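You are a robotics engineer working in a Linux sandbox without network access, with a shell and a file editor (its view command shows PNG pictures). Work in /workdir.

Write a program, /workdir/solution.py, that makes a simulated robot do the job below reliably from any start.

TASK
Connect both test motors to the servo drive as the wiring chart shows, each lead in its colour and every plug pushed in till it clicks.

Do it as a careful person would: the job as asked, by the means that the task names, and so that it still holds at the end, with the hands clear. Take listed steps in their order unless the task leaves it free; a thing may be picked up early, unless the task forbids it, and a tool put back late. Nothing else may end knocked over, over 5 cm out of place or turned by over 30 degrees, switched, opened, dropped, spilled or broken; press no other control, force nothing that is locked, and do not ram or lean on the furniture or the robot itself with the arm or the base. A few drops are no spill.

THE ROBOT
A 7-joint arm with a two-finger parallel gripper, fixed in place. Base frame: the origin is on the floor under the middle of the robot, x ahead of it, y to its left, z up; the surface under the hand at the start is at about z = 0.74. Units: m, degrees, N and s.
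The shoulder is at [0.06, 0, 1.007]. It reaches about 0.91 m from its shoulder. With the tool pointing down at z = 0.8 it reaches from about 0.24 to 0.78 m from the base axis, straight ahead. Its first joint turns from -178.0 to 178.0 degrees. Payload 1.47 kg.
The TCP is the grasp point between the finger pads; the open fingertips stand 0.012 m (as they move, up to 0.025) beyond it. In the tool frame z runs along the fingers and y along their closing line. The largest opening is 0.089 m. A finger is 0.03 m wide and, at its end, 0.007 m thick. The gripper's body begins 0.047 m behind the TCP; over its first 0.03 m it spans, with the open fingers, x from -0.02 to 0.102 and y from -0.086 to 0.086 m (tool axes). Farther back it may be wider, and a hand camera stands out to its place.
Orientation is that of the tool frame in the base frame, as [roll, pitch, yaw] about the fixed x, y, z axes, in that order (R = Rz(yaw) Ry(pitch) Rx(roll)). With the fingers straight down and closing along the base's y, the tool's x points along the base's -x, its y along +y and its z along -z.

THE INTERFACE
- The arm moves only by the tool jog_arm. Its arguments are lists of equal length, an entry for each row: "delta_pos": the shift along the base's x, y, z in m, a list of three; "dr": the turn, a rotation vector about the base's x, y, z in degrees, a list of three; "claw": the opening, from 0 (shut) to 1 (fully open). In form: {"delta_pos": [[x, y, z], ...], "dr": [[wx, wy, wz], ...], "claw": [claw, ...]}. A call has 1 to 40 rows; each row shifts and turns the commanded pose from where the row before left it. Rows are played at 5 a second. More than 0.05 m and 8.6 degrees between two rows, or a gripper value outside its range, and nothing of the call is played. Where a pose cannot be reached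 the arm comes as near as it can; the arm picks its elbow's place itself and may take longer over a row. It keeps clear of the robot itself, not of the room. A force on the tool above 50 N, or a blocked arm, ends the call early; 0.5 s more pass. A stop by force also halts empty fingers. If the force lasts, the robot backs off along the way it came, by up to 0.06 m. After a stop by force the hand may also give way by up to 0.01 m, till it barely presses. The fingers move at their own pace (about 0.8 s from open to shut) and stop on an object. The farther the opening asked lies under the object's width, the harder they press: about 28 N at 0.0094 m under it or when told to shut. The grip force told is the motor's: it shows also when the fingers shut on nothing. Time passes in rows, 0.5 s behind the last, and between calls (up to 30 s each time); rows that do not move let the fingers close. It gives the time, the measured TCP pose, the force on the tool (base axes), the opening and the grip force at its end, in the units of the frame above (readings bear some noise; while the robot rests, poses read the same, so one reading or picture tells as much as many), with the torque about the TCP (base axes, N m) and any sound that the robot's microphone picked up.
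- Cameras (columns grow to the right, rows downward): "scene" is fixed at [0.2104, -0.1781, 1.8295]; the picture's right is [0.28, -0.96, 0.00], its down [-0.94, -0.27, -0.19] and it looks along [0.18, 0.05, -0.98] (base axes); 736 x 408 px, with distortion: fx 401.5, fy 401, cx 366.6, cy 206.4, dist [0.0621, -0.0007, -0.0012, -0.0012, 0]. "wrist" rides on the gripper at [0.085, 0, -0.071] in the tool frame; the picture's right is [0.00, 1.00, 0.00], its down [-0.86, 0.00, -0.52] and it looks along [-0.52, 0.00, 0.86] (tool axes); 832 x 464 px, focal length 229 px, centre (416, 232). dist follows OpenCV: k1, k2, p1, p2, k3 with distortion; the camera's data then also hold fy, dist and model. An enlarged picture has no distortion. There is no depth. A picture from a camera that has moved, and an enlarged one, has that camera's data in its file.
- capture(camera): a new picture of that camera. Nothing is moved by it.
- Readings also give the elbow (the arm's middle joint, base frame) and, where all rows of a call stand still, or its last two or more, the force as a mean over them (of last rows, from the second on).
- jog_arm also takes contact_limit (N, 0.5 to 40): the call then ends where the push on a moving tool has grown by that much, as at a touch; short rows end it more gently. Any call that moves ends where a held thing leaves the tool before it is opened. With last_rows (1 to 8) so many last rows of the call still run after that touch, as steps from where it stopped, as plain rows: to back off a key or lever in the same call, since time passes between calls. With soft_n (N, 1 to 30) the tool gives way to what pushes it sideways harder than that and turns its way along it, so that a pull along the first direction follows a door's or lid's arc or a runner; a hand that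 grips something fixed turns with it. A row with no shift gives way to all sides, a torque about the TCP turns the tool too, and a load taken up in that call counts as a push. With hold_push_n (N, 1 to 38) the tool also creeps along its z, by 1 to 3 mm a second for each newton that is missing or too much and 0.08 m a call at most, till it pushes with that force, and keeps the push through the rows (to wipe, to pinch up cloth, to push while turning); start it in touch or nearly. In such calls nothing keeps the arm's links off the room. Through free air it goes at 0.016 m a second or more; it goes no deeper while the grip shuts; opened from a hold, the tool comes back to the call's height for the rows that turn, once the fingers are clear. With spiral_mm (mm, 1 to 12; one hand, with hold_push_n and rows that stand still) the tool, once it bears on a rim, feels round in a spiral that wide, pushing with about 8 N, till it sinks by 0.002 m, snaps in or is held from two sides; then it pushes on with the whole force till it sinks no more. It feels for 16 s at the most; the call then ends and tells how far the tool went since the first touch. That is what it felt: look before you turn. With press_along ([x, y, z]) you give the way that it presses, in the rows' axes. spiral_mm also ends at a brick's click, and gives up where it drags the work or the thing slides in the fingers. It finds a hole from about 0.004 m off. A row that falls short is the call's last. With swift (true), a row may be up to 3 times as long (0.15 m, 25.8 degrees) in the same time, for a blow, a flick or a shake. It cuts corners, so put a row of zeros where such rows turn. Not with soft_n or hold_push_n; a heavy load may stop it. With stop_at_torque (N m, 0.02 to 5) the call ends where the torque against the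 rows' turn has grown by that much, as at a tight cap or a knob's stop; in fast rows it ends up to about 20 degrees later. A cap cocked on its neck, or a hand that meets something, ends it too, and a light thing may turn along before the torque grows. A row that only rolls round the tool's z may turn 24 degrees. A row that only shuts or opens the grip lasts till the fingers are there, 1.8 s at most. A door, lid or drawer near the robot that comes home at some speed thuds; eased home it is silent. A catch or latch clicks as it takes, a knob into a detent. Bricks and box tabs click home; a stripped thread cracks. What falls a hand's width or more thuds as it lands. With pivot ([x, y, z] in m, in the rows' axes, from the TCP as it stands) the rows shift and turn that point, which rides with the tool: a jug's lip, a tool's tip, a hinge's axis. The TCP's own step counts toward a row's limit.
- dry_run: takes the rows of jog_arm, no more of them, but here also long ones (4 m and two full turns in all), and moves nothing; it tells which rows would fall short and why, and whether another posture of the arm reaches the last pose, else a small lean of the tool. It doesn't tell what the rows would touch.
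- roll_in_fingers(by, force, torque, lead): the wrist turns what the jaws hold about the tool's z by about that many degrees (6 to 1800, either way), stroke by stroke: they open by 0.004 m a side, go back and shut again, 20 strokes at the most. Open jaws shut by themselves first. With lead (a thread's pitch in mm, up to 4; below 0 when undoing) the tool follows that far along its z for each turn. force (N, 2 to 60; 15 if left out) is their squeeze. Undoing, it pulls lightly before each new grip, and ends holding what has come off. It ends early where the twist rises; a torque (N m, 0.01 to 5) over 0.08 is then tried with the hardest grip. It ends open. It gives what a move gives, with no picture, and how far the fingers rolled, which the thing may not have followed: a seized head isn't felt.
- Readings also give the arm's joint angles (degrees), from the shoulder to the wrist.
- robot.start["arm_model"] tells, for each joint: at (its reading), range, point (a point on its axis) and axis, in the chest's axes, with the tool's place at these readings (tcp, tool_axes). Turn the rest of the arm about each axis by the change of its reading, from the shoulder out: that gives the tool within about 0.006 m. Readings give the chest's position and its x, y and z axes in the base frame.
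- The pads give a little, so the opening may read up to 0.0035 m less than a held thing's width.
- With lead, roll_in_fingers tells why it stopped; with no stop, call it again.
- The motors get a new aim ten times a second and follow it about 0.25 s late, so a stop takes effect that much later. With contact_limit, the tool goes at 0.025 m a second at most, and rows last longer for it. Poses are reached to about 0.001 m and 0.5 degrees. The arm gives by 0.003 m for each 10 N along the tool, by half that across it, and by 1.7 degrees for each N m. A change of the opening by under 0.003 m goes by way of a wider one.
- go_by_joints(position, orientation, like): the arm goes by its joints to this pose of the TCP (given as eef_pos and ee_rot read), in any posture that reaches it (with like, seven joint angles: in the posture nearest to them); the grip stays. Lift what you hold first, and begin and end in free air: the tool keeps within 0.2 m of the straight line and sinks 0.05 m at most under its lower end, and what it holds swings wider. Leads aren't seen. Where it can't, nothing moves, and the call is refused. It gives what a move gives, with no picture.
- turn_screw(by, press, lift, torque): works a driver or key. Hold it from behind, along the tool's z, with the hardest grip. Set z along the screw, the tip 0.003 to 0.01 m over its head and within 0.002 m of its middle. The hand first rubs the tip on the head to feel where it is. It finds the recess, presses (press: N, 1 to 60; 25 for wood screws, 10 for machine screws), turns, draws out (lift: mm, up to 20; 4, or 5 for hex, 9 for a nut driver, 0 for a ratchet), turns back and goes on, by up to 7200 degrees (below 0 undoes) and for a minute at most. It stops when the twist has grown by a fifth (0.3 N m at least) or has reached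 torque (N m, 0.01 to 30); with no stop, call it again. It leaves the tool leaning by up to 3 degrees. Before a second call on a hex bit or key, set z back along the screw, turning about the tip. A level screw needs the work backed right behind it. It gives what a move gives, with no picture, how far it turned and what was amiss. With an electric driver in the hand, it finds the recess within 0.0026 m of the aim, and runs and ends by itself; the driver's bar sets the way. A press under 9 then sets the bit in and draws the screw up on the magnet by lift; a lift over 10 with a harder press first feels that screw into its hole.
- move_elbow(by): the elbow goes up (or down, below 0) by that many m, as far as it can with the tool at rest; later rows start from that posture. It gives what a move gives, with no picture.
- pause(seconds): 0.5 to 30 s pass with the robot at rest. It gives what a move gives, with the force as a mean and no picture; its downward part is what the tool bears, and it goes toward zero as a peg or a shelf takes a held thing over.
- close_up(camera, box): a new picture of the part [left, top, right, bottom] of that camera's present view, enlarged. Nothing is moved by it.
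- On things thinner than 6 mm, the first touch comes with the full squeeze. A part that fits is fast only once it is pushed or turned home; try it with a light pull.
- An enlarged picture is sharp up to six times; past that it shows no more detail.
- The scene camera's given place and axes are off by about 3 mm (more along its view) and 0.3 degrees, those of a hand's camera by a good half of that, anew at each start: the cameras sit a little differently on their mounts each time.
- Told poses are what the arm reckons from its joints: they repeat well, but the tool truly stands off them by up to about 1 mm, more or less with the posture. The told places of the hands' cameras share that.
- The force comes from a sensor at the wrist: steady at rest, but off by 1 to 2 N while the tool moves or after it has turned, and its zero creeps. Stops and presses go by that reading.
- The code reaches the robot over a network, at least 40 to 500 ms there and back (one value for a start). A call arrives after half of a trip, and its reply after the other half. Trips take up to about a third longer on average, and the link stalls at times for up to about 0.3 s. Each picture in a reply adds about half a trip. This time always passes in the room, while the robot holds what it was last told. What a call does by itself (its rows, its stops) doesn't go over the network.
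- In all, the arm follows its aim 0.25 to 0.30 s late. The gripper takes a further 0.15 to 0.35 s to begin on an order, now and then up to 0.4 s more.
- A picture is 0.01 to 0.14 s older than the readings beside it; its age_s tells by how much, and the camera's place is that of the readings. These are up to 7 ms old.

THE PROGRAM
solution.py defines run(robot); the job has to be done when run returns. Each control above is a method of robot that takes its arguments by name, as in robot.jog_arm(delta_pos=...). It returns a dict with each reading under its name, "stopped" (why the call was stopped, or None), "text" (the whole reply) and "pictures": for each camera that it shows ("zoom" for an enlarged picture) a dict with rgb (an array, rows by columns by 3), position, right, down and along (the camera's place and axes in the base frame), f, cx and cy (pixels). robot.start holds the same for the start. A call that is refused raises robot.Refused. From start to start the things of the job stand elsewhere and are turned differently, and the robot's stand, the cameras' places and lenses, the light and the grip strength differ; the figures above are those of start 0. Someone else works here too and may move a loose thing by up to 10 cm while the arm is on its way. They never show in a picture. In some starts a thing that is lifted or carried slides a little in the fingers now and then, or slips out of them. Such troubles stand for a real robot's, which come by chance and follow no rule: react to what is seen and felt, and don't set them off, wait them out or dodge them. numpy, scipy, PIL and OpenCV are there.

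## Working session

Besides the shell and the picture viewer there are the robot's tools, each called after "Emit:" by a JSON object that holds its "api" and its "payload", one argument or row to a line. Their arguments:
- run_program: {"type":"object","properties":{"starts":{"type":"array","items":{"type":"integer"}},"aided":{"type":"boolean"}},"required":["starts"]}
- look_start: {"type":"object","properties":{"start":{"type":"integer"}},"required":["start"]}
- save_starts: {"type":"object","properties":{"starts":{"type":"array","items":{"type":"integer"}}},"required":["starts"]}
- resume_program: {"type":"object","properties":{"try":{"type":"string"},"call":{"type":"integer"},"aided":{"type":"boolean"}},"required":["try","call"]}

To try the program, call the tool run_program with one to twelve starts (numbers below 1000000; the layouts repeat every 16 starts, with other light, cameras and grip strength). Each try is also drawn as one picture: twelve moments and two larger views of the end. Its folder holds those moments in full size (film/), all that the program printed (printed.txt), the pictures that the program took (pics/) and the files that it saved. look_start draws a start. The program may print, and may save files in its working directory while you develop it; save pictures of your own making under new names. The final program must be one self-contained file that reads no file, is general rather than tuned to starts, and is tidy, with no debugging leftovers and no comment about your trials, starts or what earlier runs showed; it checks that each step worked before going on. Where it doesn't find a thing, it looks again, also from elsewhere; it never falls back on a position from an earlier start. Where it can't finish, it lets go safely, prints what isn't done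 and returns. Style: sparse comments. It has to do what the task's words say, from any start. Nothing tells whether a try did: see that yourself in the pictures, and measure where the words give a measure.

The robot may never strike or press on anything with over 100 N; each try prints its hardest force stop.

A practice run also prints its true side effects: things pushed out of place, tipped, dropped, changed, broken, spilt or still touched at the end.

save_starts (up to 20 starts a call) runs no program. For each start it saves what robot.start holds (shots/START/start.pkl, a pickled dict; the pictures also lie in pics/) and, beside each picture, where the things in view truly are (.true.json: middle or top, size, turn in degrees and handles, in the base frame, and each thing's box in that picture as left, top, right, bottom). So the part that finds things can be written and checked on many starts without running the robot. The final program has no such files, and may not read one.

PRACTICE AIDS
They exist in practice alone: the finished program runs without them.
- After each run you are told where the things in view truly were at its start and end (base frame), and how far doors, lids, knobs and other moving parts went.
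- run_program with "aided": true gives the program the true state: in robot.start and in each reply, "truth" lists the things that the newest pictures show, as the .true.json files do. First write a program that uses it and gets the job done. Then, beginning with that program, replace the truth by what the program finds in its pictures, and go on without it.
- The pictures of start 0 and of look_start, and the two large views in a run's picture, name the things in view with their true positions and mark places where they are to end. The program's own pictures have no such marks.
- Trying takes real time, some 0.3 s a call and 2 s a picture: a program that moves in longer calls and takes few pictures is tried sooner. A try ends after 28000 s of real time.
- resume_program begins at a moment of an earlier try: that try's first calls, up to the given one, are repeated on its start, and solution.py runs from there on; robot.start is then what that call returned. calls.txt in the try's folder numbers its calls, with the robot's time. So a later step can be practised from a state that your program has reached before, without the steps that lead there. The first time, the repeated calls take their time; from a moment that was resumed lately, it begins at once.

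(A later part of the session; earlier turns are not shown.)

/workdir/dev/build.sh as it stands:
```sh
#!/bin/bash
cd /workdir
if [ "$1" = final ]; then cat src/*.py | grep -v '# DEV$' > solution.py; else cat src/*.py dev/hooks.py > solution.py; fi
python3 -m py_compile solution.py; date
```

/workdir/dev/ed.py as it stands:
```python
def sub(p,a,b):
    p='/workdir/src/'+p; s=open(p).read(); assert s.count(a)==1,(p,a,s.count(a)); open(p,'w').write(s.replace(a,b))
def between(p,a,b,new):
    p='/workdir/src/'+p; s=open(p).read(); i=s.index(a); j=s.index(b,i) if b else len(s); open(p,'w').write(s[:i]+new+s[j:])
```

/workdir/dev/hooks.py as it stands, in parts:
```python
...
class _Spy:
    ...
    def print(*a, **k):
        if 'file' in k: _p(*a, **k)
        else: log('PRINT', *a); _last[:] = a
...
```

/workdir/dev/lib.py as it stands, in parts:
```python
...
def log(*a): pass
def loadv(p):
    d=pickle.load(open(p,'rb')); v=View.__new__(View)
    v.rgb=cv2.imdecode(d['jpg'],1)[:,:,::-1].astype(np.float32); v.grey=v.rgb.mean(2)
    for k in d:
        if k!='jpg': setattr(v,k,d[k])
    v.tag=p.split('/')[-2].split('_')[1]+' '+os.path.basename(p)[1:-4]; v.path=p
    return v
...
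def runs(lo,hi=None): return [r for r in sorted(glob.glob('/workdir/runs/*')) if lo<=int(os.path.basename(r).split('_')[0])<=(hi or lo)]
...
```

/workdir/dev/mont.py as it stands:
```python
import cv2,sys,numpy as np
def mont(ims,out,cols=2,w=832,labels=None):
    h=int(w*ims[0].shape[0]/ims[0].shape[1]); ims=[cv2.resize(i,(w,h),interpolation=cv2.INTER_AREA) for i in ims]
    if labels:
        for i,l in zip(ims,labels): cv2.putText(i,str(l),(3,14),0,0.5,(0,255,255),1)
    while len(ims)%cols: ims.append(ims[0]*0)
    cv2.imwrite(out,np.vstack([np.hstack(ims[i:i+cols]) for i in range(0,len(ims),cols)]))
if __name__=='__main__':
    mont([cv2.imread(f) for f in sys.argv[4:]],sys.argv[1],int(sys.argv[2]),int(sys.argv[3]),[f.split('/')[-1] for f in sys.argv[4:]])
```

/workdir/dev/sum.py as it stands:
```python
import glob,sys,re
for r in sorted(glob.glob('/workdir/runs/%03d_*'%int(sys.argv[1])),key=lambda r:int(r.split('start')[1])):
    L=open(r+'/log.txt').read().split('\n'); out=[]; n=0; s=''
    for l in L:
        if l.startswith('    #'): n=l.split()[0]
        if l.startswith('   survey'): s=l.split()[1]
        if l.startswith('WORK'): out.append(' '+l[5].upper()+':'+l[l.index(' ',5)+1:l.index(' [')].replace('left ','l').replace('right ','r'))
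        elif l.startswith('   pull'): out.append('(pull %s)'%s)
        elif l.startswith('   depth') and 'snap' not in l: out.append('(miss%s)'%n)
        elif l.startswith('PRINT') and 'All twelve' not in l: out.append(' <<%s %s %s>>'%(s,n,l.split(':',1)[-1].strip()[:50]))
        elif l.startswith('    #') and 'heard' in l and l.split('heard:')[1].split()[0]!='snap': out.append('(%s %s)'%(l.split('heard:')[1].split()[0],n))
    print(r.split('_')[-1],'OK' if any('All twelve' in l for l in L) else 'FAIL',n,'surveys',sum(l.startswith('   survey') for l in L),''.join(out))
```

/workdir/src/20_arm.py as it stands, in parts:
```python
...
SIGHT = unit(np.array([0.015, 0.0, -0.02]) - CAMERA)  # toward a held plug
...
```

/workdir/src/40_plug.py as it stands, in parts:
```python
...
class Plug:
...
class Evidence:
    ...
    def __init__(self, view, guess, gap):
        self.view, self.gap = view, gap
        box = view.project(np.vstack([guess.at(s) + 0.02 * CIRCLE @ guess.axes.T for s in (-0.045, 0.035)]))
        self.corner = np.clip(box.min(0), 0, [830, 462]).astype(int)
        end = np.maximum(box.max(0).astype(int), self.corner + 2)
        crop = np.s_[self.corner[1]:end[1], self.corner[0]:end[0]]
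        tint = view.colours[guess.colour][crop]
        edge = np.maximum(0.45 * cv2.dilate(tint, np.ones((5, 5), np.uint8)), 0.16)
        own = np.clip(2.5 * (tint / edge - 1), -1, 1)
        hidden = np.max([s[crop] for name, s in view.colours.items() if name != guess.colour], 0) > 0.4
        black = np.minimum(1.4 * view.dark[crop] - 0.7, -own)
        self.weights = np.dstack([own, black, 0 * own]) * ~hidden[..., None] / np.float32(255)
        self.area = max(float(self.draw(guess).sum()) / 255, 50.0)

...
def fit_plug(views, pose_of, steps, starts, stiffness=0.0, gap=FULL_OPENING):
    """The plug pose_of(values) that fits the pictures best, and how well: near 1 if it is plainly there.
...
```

Emit:
{"api": "run_program", "payload": {
  "starts": [0],
  "aided": true
}}

```text
start 0: the program ran to its end; ended at 633 s after 329 calls; force stops 0; side effects: none; picture: runs/014_start0/film.png
truly, at the start (base frame, m): purple brake lead middle [0.394, 0.103, 0.743]; purple plug middle [0.499, 0.17, 0.746], turned -77.0 degrees; purple plug middle [0.518, 0.092, 0.746], turned -77.0 degrees; orange power lead middle [0.42, 0.219, 0.744]; orange plug middle [0.514, 0.299, 0.748], turned -69.0 degrees; orange plug middle [0.543, 0.224, 0.748], turned -69.0 degrees; green encoder lead middle [0.357, -0.012, 0.743]; green plug middle [0.469, 0.041, 0.746], turned -83.0 degrees; green plug middle [0.478, -0.038, 0.746], turned -83.0 degrees; orange power lead middle [0.398, -0.113, 0.746]; orange plug middle [0.519, -0.098, 0.748], turned -101.0 degrees; orange plug middle [0.505, -0.177, 0.748], turned -104.0 degrees; green encoder lead middle [0.379, -0.457, 0.743]; green plug middle [0.469, -0.371, 0.746], turned -65.0 degrees; green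 plug middle [0.503, -0.443, 0.746], turned -65.0 degrees; purple brake lead middle [0.293, -0.174, 0.743]
truly, at the end (base frame, m): purple brake lead middle [0.394, 0.103, 0.743]; purple plug middle [0.499, 0.17, 0.746], turned -77.0 degrees; purple plug middle [0.518, 0.092, 0.746], turned -77.0 degrees; orange power lead middle [0.42, 0.219, 0.744]; orange plug middle [0.514, 0.299, 0.748], turned -69.0 degrees; orange plug middle [0.543, 0.224, 0.748], turned -69.0 degrees; green encoder lead middle [0.357, -0.012, 0.743]; green plug middle [0.469, 0.041, 0.746], turned -83.0 degrees; green plug middle [0.478, -0.038, 0.746], turned -83.0 degrees; orange power lead middle [0.398, -0.113, 0.746]; orange plug middle [0.519, -0.098, 0.748], turned -101.0 degrees; orange plug middle [0.505, -0.177, 0.748], turned -104.0 degrees; green encoder lead middle [0.379, -0.457, 0.743]; green plug middle [0.469, -0.371, 0.746], turned -65.0 degrees; green plug middle [0.503, -0.443, 0.746], turned -65.0 degrees; purple brake lead middle [0.293, -0.174, 0.743]
```

```bash
cd /workdir && grep RES runs/014_start0/log.txt; cat /tmp/a.py
```

```text
RES -0.2 0.33 ['-165:-1 top0 down1 sock1', '-110:+1 top0 down1 sock1', '-60:+1 top0 down1 sock1', '60:+1 top0 down1 sock1', '110:-1 top0 down1 sock1', '165:-1 top0 down1 sock1']
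RES -0.1 0.15 ['-165:+1 top0 down1 sock1', '-110:+1 top0 down1 sock1', '-60:+1 top0 down1 sock1', '60:-1 top0 down1 sock1', '110:-1 top0 down1 sock1', '165:-1 top0 down1 sock1']
RES -0.22 0.0 ['-165:+1 top0 down1 sock1', '-110:+1 top0 down1 sock1', '-60:+1 top0 down1 sock1', '60:-1 top0 down1 sock1', '110:-1 top0 down1 sock1', '165:+1 top0 down1 sock1']
RES -0.1 -0.15 ['-165:+1 top0 down1 sock1', '-110:+1 top0 down1 sock1', '-60:+1 top0 down1 sock1', '60:-1 top0 down1 sock1', '110:-1 top0 down1 sock1', '165:+1 top0 down1 sock1']
RES -0.2 -0.33 ['-165:+1 top1 down1 sock0', '-110:+1 top1 down1 sock0', '-60:-1 top1 down1 sock1', '60:-1 top0 down1 sock1', '110:-1 top0 down1 sock1', '165:+1 top0 down1 sock1']
exec(open('/workdir/dev/lib.py').read())
for r in runs(12):
  L=[l for l in open(r+'/log.txt') if 'inhand' in l]
  E=[]
  for f,l in list(zip(sorted(glob.glob(r+'/v*in_hand.pkl')),L)):
    v=loadv(f)
    c=np.array(eval(l[l.index('['):l.index(']')+1])); h,rise=map(float,l[l.index(']')+1:].split()[:2])
    T=[t for t in v.truth if 'plug' in t['name']]
    t=min(T,key=lambda t:np.linalg.norm(v.turn.T@(np.array(t['centre'])-v.origin)-c)); col=t['name'].split()[0]
    tc=v.turn.T@(np.array(t['centre'])-v.origin)
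    if np.linalg.norm(tc-c)>0.01: continue
    p,s=fit_plug([v],lambda x:Plug(col,c+x[:3],h,rise+x[3]),(0.002,0.001,0.002,3),[(0,0,0,0)],gap=v.width-0.0005)
    e=(p.centre-tc)*1000
    E.append([e@SIGHT,e@np.cross(SIGHT,[0,1,0]),e[1],p.rise-t['tilt']+90,s])
  E=np.array(E)
  print(len(E),E.mean(0).round(2),E.std(0).round(2),E[:,-1].min())
```

```bash
cd /workdir && cat > /tmp/a.py <<'EOF'
import sys
ratio,floor=map(float,sys.argv[1:3])
exec(open('/workdir/dev/lib.py').read())
exec(open('/workdir/src/40_plug.py').read().replace('0.45 * cv2.dilate','%f * cv2.dilate'%ratio).replace('np.uint8)), 0.16)','np.uint8)), %f)'%floor))
out=[]
for r in runs(12):
  L=[l for l in open(r+'/log.txt') if 'inhand' in l]
  E=[]
  for f,l in list(zip(sorted(glob.glob(r+'/v*in_hand.pkl')),L)):
    v=loadv(f)
    c=np.array(eval(l[l.index('['):l.index(']')+1])); h,rise=map(float,l[l.index(']')+1:].split()[:2])
    T=[t for t in v.truth if 'plug' in t['name']]
    t=min(T,key=lambda t:np.linalg.norm(v.turn.T@(np.array(t['centre'])-v.origin)-c)); col=t['name'].split()[0]
    tc=v.turn.T@(np.array(t['centre'])-v.origin)
    if np.linalg.norm(tc-c)>0.01: continue
    p,s=fit_plug([v],lambda x:Plug(col,c+x[:3],h,rise+x[3]),(0.002,0.001,0.002,3),[(0,0,0,0)],gap=v.width-0.0005)
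    e=(p.centre-tc)*1000
    E.append([e@SIGHT,e@np.cross(SIGHT,[0,1,0]),e[1],p.rise-t['tilt']+90,s])
  E=np.array(E)
  out.append('%s %s %d %s %s %.2f'%(ratio,floor,len(E),E.mean(0).round(2),E.std(0).round(2),E[:,-1].min()))
print('\n'.join(out))
EOF
nproc; for a in "0.45 0.16" "0.45 0.25" "0.5 0.3" "0.55 0.22" "0.0 0.4" "0.55 0.3"; do python3 /tmp/a.py $a > "/tmp/o_$a.txt" & done; wait; cat /tmp/o_*
```

```text
2
0.0 0.4 10 [-1.79 -0.24  0.29 -1.3   0.88] [1.69 0.37 0.44 0.85 0.01] 0.86
0.0 0.4 12 [-0.34 -0.24 -1.28 -1.07  0.84] [2.56 0.75 0.66 1.02 0.06] 0.71
0.0 0.4 9 [-1.05  0.82 -0.01 -0.67  0.87] [1.42 0.3  0.39 0.9  0.02] 0.83
0.0 0.4 11 [ 0.01 -0.5  -0.01 -0.72  0.85] [1.3  0.33 0.29 0.85 0.05] 0.72
0.45 0.16 10 [-2.54 -0.32  0.29 -1.66  0.86] [4.23 0.41 0.45 1.77 0.05] 0.76
0.45 0.16 12 [-0.92 -0.14 -1.29 -0.79  0.86] [1.93 0.47 0.66 0.92 0.04] 0.78
0.45 0.16 9 [-2.83  0.69 -0.03 -1.57  0.86] [4.23 0.4  0.38 1.98 0.04] 0.77
0.45 0.16 11 [-1.16 -0.45 -0.04 -1.15  0.87] [2.47 0.27 0.27 1.32 0.03] 0.81
0.45 0.25 10 [-1.43 -0.25  0.29 -1.19  0.88] [1.64 0.36 0.45 0.83 0.01] 0.86
0.45 0.25 12 [-0.67 -0.15 -1.29 -0.76  0.86] [2.09 0.49 0.67 0.91 0.03] 0.81
0.45 0.25 9 [-1.5   0.81 -0.03 -0.95  0.87] [1.89 0.29 0.4  1.08 0.01] 0.86
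0.45 0.25 11 [-1.2  -0.45 -0.03 -1.24  0.88] [2.65 0.28 0.27 1.26 0.01] 0.85
0.5 0.3 10 [-0.52 -0.25  0.28 -0.78  0.88] [1.02 0.36 0.44 0.51 0.01] 0.86
0.5 0.3 12 [-0.1  -0.19 -1.28 -0.73  0.85] [2.03 0.59 0.67 0.7  0.04] 0.77
0.5 0.3 9 [-0.59  0.81 -0.03 -0.56  0.87] [1.36 0.29 0.39 0.71 0.01] 0.85
0.5 0.3 11 [ 0.11 -0.49 -0.04 -0.64  0.86] [1.54 0.29 0.28 0.85 0.02] 0.80
0.55 0.22 10 [-0.06 -0.25  0.27 -0.58  0.86] [0.92 0.36 0.44 0.44 0.02] 0.82
0.55 0.22 12 [ 0.06 -0.13 -1.28 -0.49  0.84] [1.55 0.51 0.66 0.69 0.03] 0.79
0.55 0.22 9 [-0.09  0.85 -0.02 -0.36  0.86] [1.18 0.32 0.38 0.73 0.02] 0.83
0.55 0.22 11 [ 0.89 -0.47 -0.02 -0.24  0.86] [1.18 0.25 0.28 0.63 0.01] 0.84
0.55 0.3 10 [-0.05 -0.25  0.27 -0.57  0.87] [0.91 0.36 0.44 0.44 0.01] 0.85
0.55 0.3 12 [ 0.34 -0.18 -1.28 -0.54  0.84] [1.92 0.61 0.66 0.61 0.04] 0.76
0.55 0.3 9 [ 0.01  0.85 -0.02 -0.31  0.86] [1.13 0.31 0.38 0.69 0.01] 0.84
0.55 0.3 11 [ 1.01 -0.48 -0.01 -0.25  0.85] [1.13 0.26 0.27 0.61 0.02] 0.79
```

```bash
cd /workdir && cat > /tmp/e.py <<'EOF'
exec(open('/workdir/dev/ed.py').read())
sub('40_plug.py',"0.45 * cv2.dilate(tint, np.ones((5, 5), np.uint8)), 0.16)","0.55 * cv2.dilate(tint, np.ones((5, 5), np.uint8)), 0.22)")
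EOF
python3 /tmp/e.py; dev/build.sh; df -h /workdir | tail -1; du -sh runs
```

```text
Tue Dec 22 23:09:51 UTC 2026
/dev/vda        252G  2.5G   79G   3% /
952M	runs
```

Emit:
{"api": "run_program", "payload": {
  "starts": [4,18,19,21,22,24],
  "aided": true
}}

```text
start 4: the program ran to its end; ended at 2373 s after 1227 calls; force stops 0; side effects: none; picture: runs/015_start4/film.png
truly, at the start (base frame, m): purple brake lead middle [0.125, 0.609, 0.749]; purple plug middle [0.232, 0.668, 0.746], turned -81.0 degrees; purple plug middle [0.245, 0.589, 0.746], turned -81.0 degrees; orange power lead middle [0.113, 0.429, 0.744]; orange plug middle [0.115, 0.552, 0.748], turned -20.0 degrees; orange plug middle [0.19, 0.525, 0.748], turned -20.0 degrees; green encoder lead middle [0.238, 0.47, 0.743]; green plug middle [0.333, 0.558, 0.746], turned -74.0 degrees; green plug middle [0.354, 0.481, 0.746], turned -74.0 degrees; orange power lead middle [0.376, 0.334, 0.744]; orange plug middle [0.421, 0.449, 0.748], turned -40.0 degrees; orange plug middle [0.482, 0.397, 0.748], turned -40.0 degrees; green encoder lead middle [0.487, 0.169, 0.745]; green plug middle [0.597, 0.227, 0.746], turned -80.0 degrees; green plug middle [0.609, 0.148, 0.746], turned -80.0 degrees; purple brake lead middle [0.444, 0.198, 0.744]
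truly, at the end (base frame, m): purple brake lead middle [0.225, 0.571, 0.763]; purple plug middle [0.248, 0.704, 0.782], turned -45.0 degrees; purple plug middle [0.361, 0.591, 0.782], turned -45.0 degrees; orange power lead middle [0.235, 0.578, 0.772]; orange plug middle [0.213, 0.739, 0.782], turned -43.0 degrees; orange plug middle [0.396, 0.556, 0.782], turned -46.0 degrees; green encoder lead middle [0.326, 0.443, 0.753]; green plug middle [0.332, 0.564, 0.746], turned -42.0 degrees; green plug middle [0.432, 0.52, 0.782], turned -45.0 degrees; orange power lead middle [0.465, 0.336, 0.765]; orange plug middle [0.467, 0.485, 0.782], turned -44.0 degrees; orange plug middle [0.615, 0.337, 0.781], turned -46.0 degrees; green encoder lead middle [0.527, 0.288, 0.772]; green plug middle [0.502, 0.449, 0.782], turned -45.0 degrees; green plug middle [0.686, 0.266, 0.782], turned -45.0 degrees; purple brake lead middle [0.504, 0.295, 0.762]
Not plugged in: left ENC, right BRK.

start 18: the program ran to its end; ended at 1779 s after 1005 calls; force stops 0; side effects: none; picture: runs/015_start18/film.png
truly, at the start (base frame, m): purple brake lead middle [0.306, -0.044, 0.743]; purple plug middle [0.405, 0.031, 0.746], turned -72.0 degrees; purple plug middle [0.431, -0.045, 0.746], turned -72.0 degrees; orange power lead middle [0.284, 0.186, 0.744]; orange plug middle [0.399, 0.231, 0.748], turned -88.0 degrees; orange plug middle [0.402, 0.151, 0.748], turned -88.0 degrees; green encoder lead middle [0.409, -0.002, 0.747]; green plug middle [0.529, -0.007, 0.746], turned -109.0 degrees; green plug middle [0.503, -0.083, 0.746], turned -109.0 degrees; orange power lead middle [0.364, -0.235, 0.744]; orange plug middle [0.459, -0.156, 0.748],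 turned -69.0 degrees; orange plug middle [0.488, -0.231, 0.748], turned -69.0 degrees; green encoder lead middle [0.416, -0.413, 0.744]; green plug middle [0.54, -0.423, 0.746], turned -113.0 degrees; green plug middle [0.508, -0.497, 0.746], turned -115.0 degrees; purple brake lead middle [0.327, -0.364, 0.743]
truly, at the end (base frame, m): purple brake lead middle [0.464, 0.083, 0.763]; purple plug middle [0.573, 0.172, 0.782], turned -90.0 degrees; purple plug middle [0.573, 0.012, 0.782], turned -90.0 degrees; orange power lead middle [0.476, 0.094, 0.764]; orange plug middle [0.573, 0.222, 0.782], turned -89.0 degrees; orange plug middle [0.573, -0.037, 0.781], turned -92.0 degrees; green encoder lead middle [0.485, 0.004, 0.822]; green plug middle [0.573, 0.122, 0.782], turned -88.0 degrees; green plug middle [0.571, -0.087, 0.782], turned -92.0 degrees; orange power lead middle [0.467, -0.233, 0.77]; orange plug middle [0.573, -0.138, 0.782], turned -90.0 degrees; orange plug middle [0.573, -0.347, 0.782], turned -93.0 degrees; green encoder lead middle [0.476, -0.325, 0.779]; green plug middle [0.573, -0.189, 0.782], turned -88.0 degrees; green plug middle [0.573, -0.448, 0.782], turned -91.0 degrees; purple brake lead middle [0.448, -0.288, 0.763]
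Not plugged in: right BRK.

start 19: the program ran to its end; ended at 564 s after 360 calls; force stops 0; side effects: none; picture: runs/015_start19/film.png
truly, at the start (base frame, m): purple brake lead middle [0.376, 0.158, 0.743]; purple plug middle [0.49, 0.209, 0.746], turned -85.0 degrees; purple plug middle [0.497, 0.13, 0.746], turned -85.0 degrees; orange power lead middle [0.395, 0.369, 0.744]; orange plug middle [0.516, 0.393, 0.748], turned -98.0 degrees; orange plug middle [0.505, 0.314, 0.748], turned -98.0 degrees; green encoder lead middle [0.404, 0.065, 0.743]; green plug middle [0.526, 0.095, 0.746], turned -94.0 degrees; green plug middle [0.517, 0.019, 0.746], turned -95.0 degrees; orange power lead middle [0.383, -0.016, 0.746]; orange plug middle [0.502, -0.042, 0.748], turned -120.0 degrees; orange plug middle [0.471, -0.102, 0.748], turned -117.0 degrees; green encoder lead middle [0.4, -0.373, 0.743]; green plug middle [0.504, -0.306, 0.746], turned -76.0 degrees; green plug middle [0.524, -0.383, 0.746], turned -76.0 degrees; purple brake lead middle [0.361, -0.178, 0.743]
truly, at the end (base frame, m): purple brake lead middle [0.463, 0.206, 0.761]; purple plug middle [0.573, 0.272, 0.782], turned -90.0 degrees; orange power lead middle [0.477, 0.189, 0.763]; orange plug middle [0.573, 0.322, 0.782], turned -88.0 degrees; orange plug middle [0.573, 0.063, 0.782], turned -91.0 degrees; green encoder lead middle [0.475, 0.133, 0.767]; green plug middle [0.573, 0.222, 0.782], turned -90.0 degrees; green plug middle [0.573, 0.012, 0.782], turned -90.0 degrees; orange power lead middle [0.468, -0.142, 0.762]; orange plug middle [0.573, -0.038, 0.782], turned -90.0 degrees; orange plug middle [0.573, -0.248, 0.782], turned -90.0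 degrees; green encoder lead middle [0.478, -0.212, 0.769]; green plug middle [0.573, -0.088, 0.782], turned -90.0 degrees; green plug middle [0.573, -0.348, 0.782], turned -90.0 degrees; purple brake lead middle [0.477, -0.237, 0.806]; purple plug middle [0.572, -0.138, 0.782], turned -90.0 degrees
All twelve plugs have clicked in as the chart shows.

start 21: the program ran to its end; ended at 660 s after 341 calls; force stops 0; side effects: none; picture: runs/015_start21/film.png
truly, at the start (base frame, m): purple brake lead middle [0.203, 0.445, 0.743]; purple plug middle [0.275, 0.548, 0.746], turned -53.0 degrees; purple plug middle [0.321, 0.483, 0.746], turned -56.0 degrees; orange power lead middle [0.13, 0.504, 0.746]; orange plug middle [0.165, 0.623, 0.748], turned -34.0 degrees; orange plug middle [0.23, 0.575, 0.748], turned -37.0 degrees; green encoder lead middle [0.336, 0.319, 0.743]; green plug middle [0.347, 0.442, 0.746], turned -24.0 degrees; green plug middle [0.42, 0.41, 0.746], turned -24.0 degrees; orange power lead middle [0.384, 0.174, 0.744]; orange plug middle [0.402, 0.296, 0.748], turned -28.0 degrees; orange plug middle [0.473, 0.259, 0.748], turned -27.0 degrees; green encoder lead middle [0.505, 0.058, 0.745]; green plug middle [0.549, 0.173, 0.746], turned -40.0 degrees; green plug middle [0.612, 0.123, 0.746], turned -40.0 degrees; purple brake lead middle [0.48, 0.108, 0.743]
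truly, at the end (base frame, m): purple brake lead middle [0.264, 0.46, 0.762]; purple plug middle [0.283, 0.598, 0.782], turned -45.0 degrees; purple plug middle [0.396, 0.485, 0.782], turned -45.0 degrees; orange power lead middle [0.27, 0.472, 0.77]; orange plug middle [0.248, 0.633, 0.782], turned -44.0 degrees; orange plug middle [0.431, 0.45, 0.782], turned -46.0 degrees; green encoder lead middle [0.319, 0.411, 0.763]; green plug middle [0.318, 0.561, 0.781], turned -42.0 degrees; green plug middle [0.467, 0.414, 0.782], turned -45.0 degrees; orange power lead middle [0.502, 0.23, 0.765]; orange plug middle [0.502, 0.379, 0.782], turned -45.0 degrees; orange plug middle [0.651, 0.23, 0.782], turned -45.0 degrees; green encoder lead middle [0.578, 0.191, 0.821]; green plug middle [0.538, 0.343, 0.783], turned -44.0 degrees; green plug middle [0.721, 0.16, 0.782], turned -46.0 degrees; purple brake lead middle [0.575, 0.172, 0.813]
All twelve plugs have clicked in as the chart shows.

start 22: the program ran to its end; ended at 814 s after 477 calls; force stops 0; side effects: none; picture: runs/015_start22/film.png
truly, at the start (base frame, m): purple brake lead middle [0.329, 0.221, 0.743]; purple plug middle [0.451, 0.199, 0.746], turned -119.0 degrees; purple plug middle [0.412, 0.129, 0.746], turned -119.0 degrees; orange power lead middle [0.321, 0.285, 0.746]; orange plug middle [0.424, 0.353, 0.748], turned -74.0 degrees; orange plug middle [0.443, 0.278, 0.749], turned -76.0 degrees; green encoder lead middle [0.405, 0.09, 0.748]; green plug middle [0.516, 0.133, 0.746], turned -83.0 degrees; green plug middle [0.525, 0.053, 0.746], turned -83.0 degrees; orange power lead middle [0.403, -0.014, 0.744]; orange plug middle [0.525, -0.035, 0.748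], turned -118.0 degrees; orange plug middle [0.487, -0.105, 0.748], turned -118.0 degrees; green encoder lead middle [0.356, -0.422, 0.743]; green plug middle [0.44, -0.33, 0.746], turned -61.0 degrees; green plug middle [0.478, -0.4, 0.746], turned -61.0 degrees; purple brake lead middle [0.397, -0.277, 0.743]
truly, at the end (base frame, m): purple brake lead middle [0.462, 0.193, 0.762]; purple plug middle [0.573, 0.272, 0.782], turned -90.0 degrees; purple plug middle [0.573, 0.112, 0.782], turned -90.0 degrees; orange power lead middle [0.479, 0.189, 0.785]; orange plug middle [0.573, 0.322, 0.781], turned -90.0 degrees; orange plug middle [0.573, 0.062, 0.782], turned -90.0 degrees; green encoder lead middle [0.468, 0.123, 0.764]; green plug middle [0.573, 0.222, 0.782], turned -90.0 degrees; green plug middle [0.573, 0.012, 0.782], turned -90.0 degrees; orange power lead middle [0.467, -0.139, 0.764]; orange plug middle [0.573, -0.038, 0.782], turned -90.0 degrees; orange plug middle [0.573, -0.247, 0.781], turned -92.0 degrees; green encoder lead middle [0.475, -0.217, 0.77]; green plug middle [0.573, -0.088, 0.782], turned -90.0 degrees; green plug middle [0.573, -0.347, 0.782], turned -91.0 degrees; purple brake lead middle [0.473, -0.196, 0.778]
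All twelve plugs have clicked in as the chart shows.

start 24: the program ran to its end; ended at 595 s after 366 calls; force stops 0; side effects: none; picture: runs/015_start24/film.png
truly, at the start (base frame, m): purple brake lead middle [0.359, 0.194, 0.745]; purple plug middle [0.481, 0.171, 0.746], turned -119.0 degrees; purple plug middle [0.442, 0.101, 0.747], turned -121.0 degrees; orange power lead middle [0.394, 0.33, 0.744]; orange plug middle [0.514, 0.302, 0.748], turned -122.0 degrees; orange plug middle [0.472, 0.234, 0.748], turned -122.0 degrees; green encoder lead middle [0.419, 0.116, 0.743]; green plug middle [0.543, 0.113, 0.746], turned -110.0 degrees; green plug middle [0.515, 0.038, 0.746], turned -110.0 degrees; orange power lead middle [0.401, -0.076, 0.744]; orange plug middle [0.525, -0.074, 0.748], turned -108.0 degrees; orange plug middle [0.5, -0.15, 0.748], turned -108.0 degrees; green encoder lead middle [0.368, -0.463, 0.743]; green plug middle [0.469, -0.391, 0.746], turned -73.0 degrees; green plug middle [0.492, -0.467, 0.746], turned -73.0 degrees; purple brake lead middle [0.361, -0.241, 0.743]
truly, at the end (base frame, m): purple brake lead middle [0.461, 0.142, 0.763]; purple plug middle [0.573, 0.222, 0.782], turned -90.0 degrees; purple plug middle [0.573, 0.063, 0.782], turned -91.0 degrees; orange power lead middle [0.476, 0.143, 0.768]; orange plug middle [0.573, 0.272, 0.782], turned -90.0 degrees; orange plug middle [0.573, 0.012, 0.782], turned -91.0 degrees; green encoder lead middle [0.468, 0.067, 0.762]; green plug middle [0.573, 0.172, 0.782], turned -90.0 degrees; green plug middle [0.573, -0.038, 0.782], turned -90.0 degrees; orange power lead middle [0.466, -0.189, 0.767]; orange plug middle [0.573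, -0.088, 0.782], turned -89.0 degrees; orange plug middle [0.573, -0.297, 0.782], turned -92.0 degrees; green encoder lead middle [0.475, -0.267, 0.772]; green plug middle [0.573, -0.138, 0.782], turned -90.0 degrees; green plug middle [0.573, -0.398, 0.782], turned -90.0 degrees; purple brake lead middle [0.471, -0.254, 0.782]
All twelve plugs have clicked in as the chart shows.
```

```bash
cd /workdir; python3 dev/sum.py 15
```

```text
start4 FAIL #1227 surveys 193  P:rBRK P:X6 O:X4 O:rPWR G:rENC G:X5(pull s0135) G:X5(pull s0159)(pop #180) G:X5(pull s0213) <<s0213 #231 another cable lies too close to its own.>> G:X5(pull s0248) P:rBRK <<s0286 #293 its cable offers no free hold.>> G:X5 <<s0309 #330 the wrist cannot turn it to the socket in one go.>> P:rBRK <<s0347 #354 its cable offers no free hold.>> G:X5 P:rBRK <<s0404 #411 its cable offers no free hold.>> O:lPWR(pull s0439) O:lPWR O:X2 P:lBRK P:X1 G:X3 G:lENC <<s0618 #625 it is no longer where it was seen.>> G:lENC <<s0655 #662 it is no longer where it was seen.>> G:lENC <<s0692 #699 it is no longer where it was seen.>> G:lENC <<s0723 #730 it is no longer where it was seen.>> P:rBRK <<s0748 #755 its cable offers no free hold.>> P:rBRK <<s0783 #790 its cable offers no free hold.>> G:lENC <<s0818 #825 it is no longer where it was seen.>> G:lENC <<s0855 #862 it is no longer where it was seen.>> P:rBRK <<s0880 #887 its cable offers no free hold.>> G:lENC <<s0915 #922 it is no longer where it was seen.>> P:rBRK <<s0940 #947 its cable offers no free hold.>> G:lENC <<s0975 #982 it is no longer where it was seen.>> P:rBRK <<s1000 #1007 its cable offers no free hold.>> G:lENC <<s1035 #1042 it is no longer where it was seen.>> P:rBRK <<s1060 #1067 its cable offers no free hold.>> G:lENC <<s1095 #1100 it is no longer where it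 was seen.>> P:rBRK <<s1121 #1128 its cable offers no free hold.>> G:lENC <<s1156 #1163 it is no longer where it was seen.>> P:rBRK <<s1181 #1188 its cable offers no free hold.>> G:lENC <<s1216 #1223 it is no longer where it was seen.>> <<s1216 #1227 left ENC, right BRK.>>
start18 FAIL #1005 surveys 142  O:rPWR P:X6 O:X4 G:X5 G:rENC <<s0121 #143 the wrist cannot turn it to the socket in one go.>> G:rENC P:rBRK <<s0196 #201 its cable offers no free hold.>> P:rBRK <<s0214 #219 its cable offers no free hold.>> G:X3 G:lENC O:lPWR O:X2 P:X1 <<s0369 #375 the fingers met something on their way down.>>(pop #381) G:lENC P:lBRK P:X1(pull s0480) P:X1 P:rBRK <<s0564 #569 its cable offers no free hold.>> P:rBRK <<s0585 #590 its cable offers no free hold.>> P:rBRK <<s0603 #608 its cable offers no free hold.>> P:rBRK <<s0621 #626 its cable offers no free hold.>> P:rBRK <<s0639 #644 its cable offers no free hold.>> P:rBRK <<s0657 #662 its cable offers no free hold.>> P:rBRK <<s0675 #680 its cable offers no free hold.>> P:rBRK <<s0693 #698 its cable offers no free hold.>> P:rBRK <<s0711 #732 it was held back on the way to the socket.>> P:rBRK <<s0744 #749 its cable offers no free hold.>> P:rBRK <<s0765 #770 its cable offers no free hold.>> P:rBRK <<s0783 #788 its cable offers no free hold.>> P:rBRK <<s0804 #809 its cable offers no free hold.>> P:rBRK <<s0825 #830 its cable offers no free hold.>> P:rBRK <<s0843 #848 its cable offers no free hold.>> P:rBRK <<s0864 #869 its cable offers no free hold.>> P:rBRK <<s0882 #887 its cable offers no free hold.>> P:rBRK <<s0900 #905 its cable offers no free hold.>> P:rBRK <<s0921 #926 its cable offers no free hold.>> P:rBRK <<s0939 #944 its cable offers no free hold.>> P:rBRK <<s0957 #962 its cable offers no free hold.>> P:rBRK <<s0978 #983 its cable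 offers no free hold.>> P:rBRK <<s0996 #1001 its cable offers no free hold.>> <<s0996 #1005 right BRK.>>
start19 OK #360 surveys 16  P:X6 P:rBRK O:X4 O:rPWR(pull s0094) O:rPWR G:rENC G:X5(pull s0158) G:X5 G:X3 P:lBRK P:X1 G:lENC <<s0273 #280 the fingers met something on their way down.>> G:lENC O:X2 O:lPWR
start21 OK #341 surveys 16  G:rENC G:X5 P:rBRK P:X6 G:X3 G:lENC O:lPWR O:X2 P:X1 P:lBRK <<s0224 #231 the fingers met something on their way down.>> O:X4 O:rPWR(pull s0264) O:rPWR P:lBRK
start22 OK #477 surveys 22  P:X6 P:rBRK O:X4 O:rPWR G:rENC G:X5(pull s0136) G:X5 <<s0158 #178 it was held back on the way to the socket.>> G:X5 P:lBRK G:lENC G:X3 P:X1(pull s0272) P:X1 O:lPWR O:X2(pull s0335) O:X2 <<s0361 #383 it was held back on the way to the socket.>> O:X2(pull s0391) O:X2(pop #459)
start24 OK #366 surveys 15  P:X6 P:rBRK O:X4 O:rPWR G:rENC G:X5(pull s0136) G:X5 <<s0159 #178 it was held back on the way to the socket.>> G:X5 P:X1 P:lBRK G:lENC G:X3 O:lPWR O:X2(pop #348)
```

```bash
cd /workdir/runs/015_start18 && ls s0[0-2]*.jpg | tr '\n' ' '; python3 /workdir/dev/mont.py /workdir/v/a.png 2 900 $(ls s0*.jpg | head -10)
```

```text
s0032.jpg s0053.jpg s0073.jpg s0094.jpg s0115.jpg s0118.jpg s0121.jpg s0146.jpg s0149.jpg s0152.jpg s0157.jpg s0160.jpg s0163.jpg s0166.jpg s0169.jpg s0190.jpg s0193.jpg s0196.jpg s0208.jpg s0211.jpg s0214.jpg s0226.jpg s0229.jpg s0232.jpg s0253.jpg s0256.jpg s0259.jpg s0280.jpg s0283.jpg s0286.jpg s0289.jpg s0292.jpg s0297.jpg 
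```

View /workdir/v/a.png

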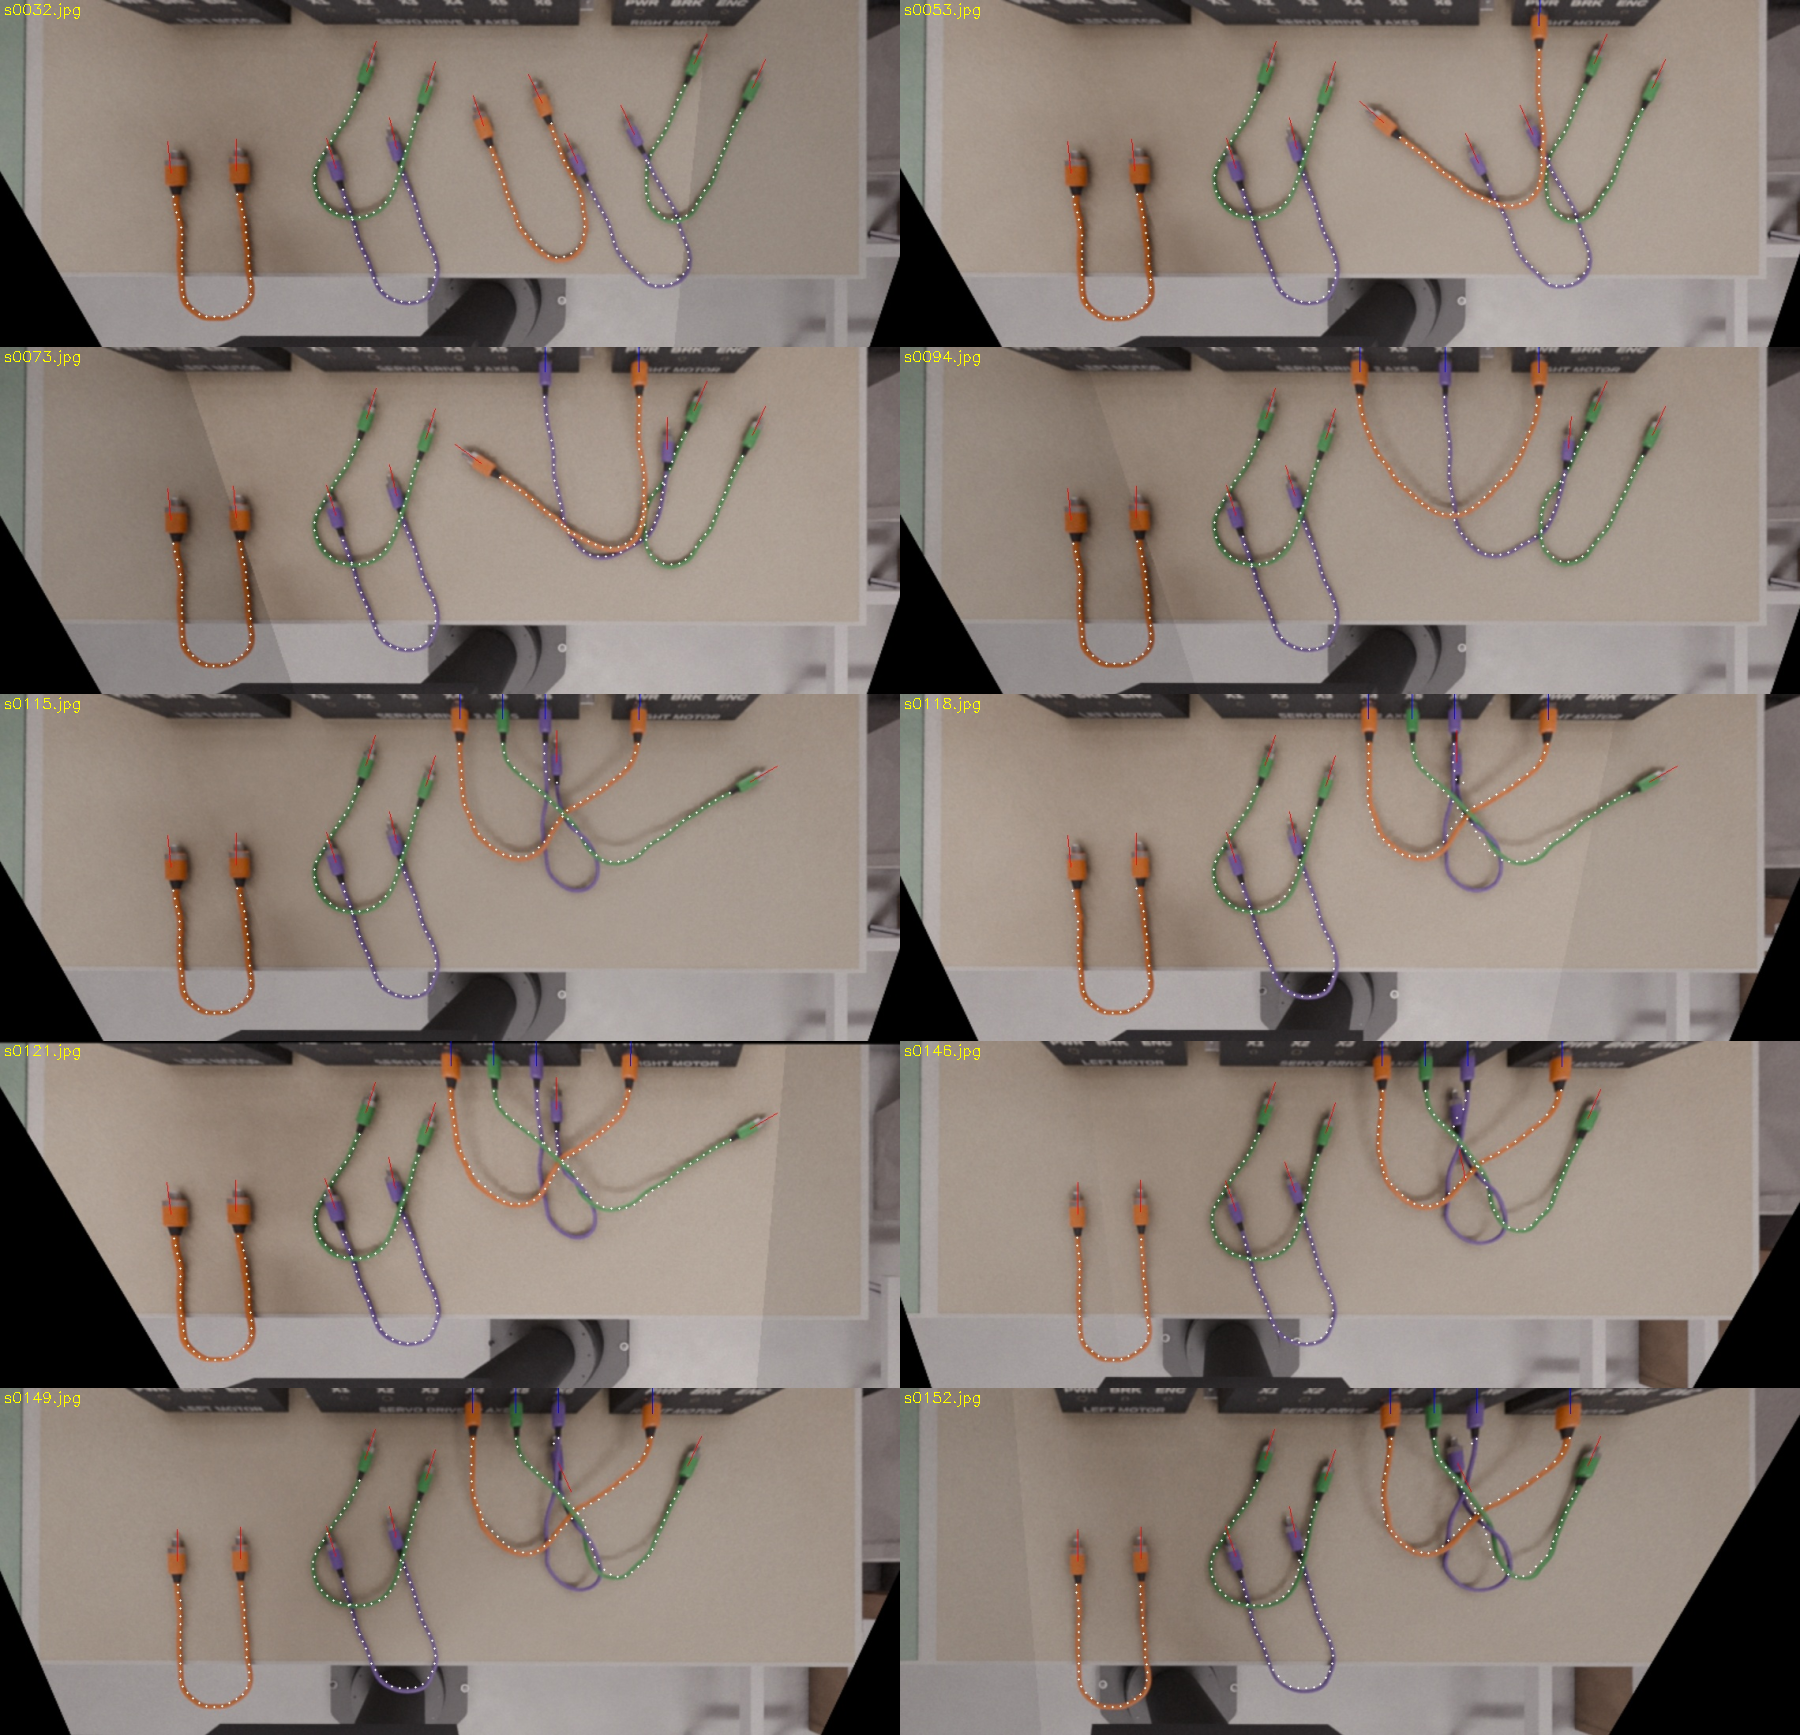

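```bash
cd /workdir/runs/015_start4 && python3 /workdir/dev/mont.py /workdir/v/a.png 2 900 $(ls s0*.jpg | head -6) s0159.jpg s0213.jpg s0248.jpg s0286.jpg $(ls s05*.jpg | tail -1) s0618.jpg
```

```text
(no output)
```

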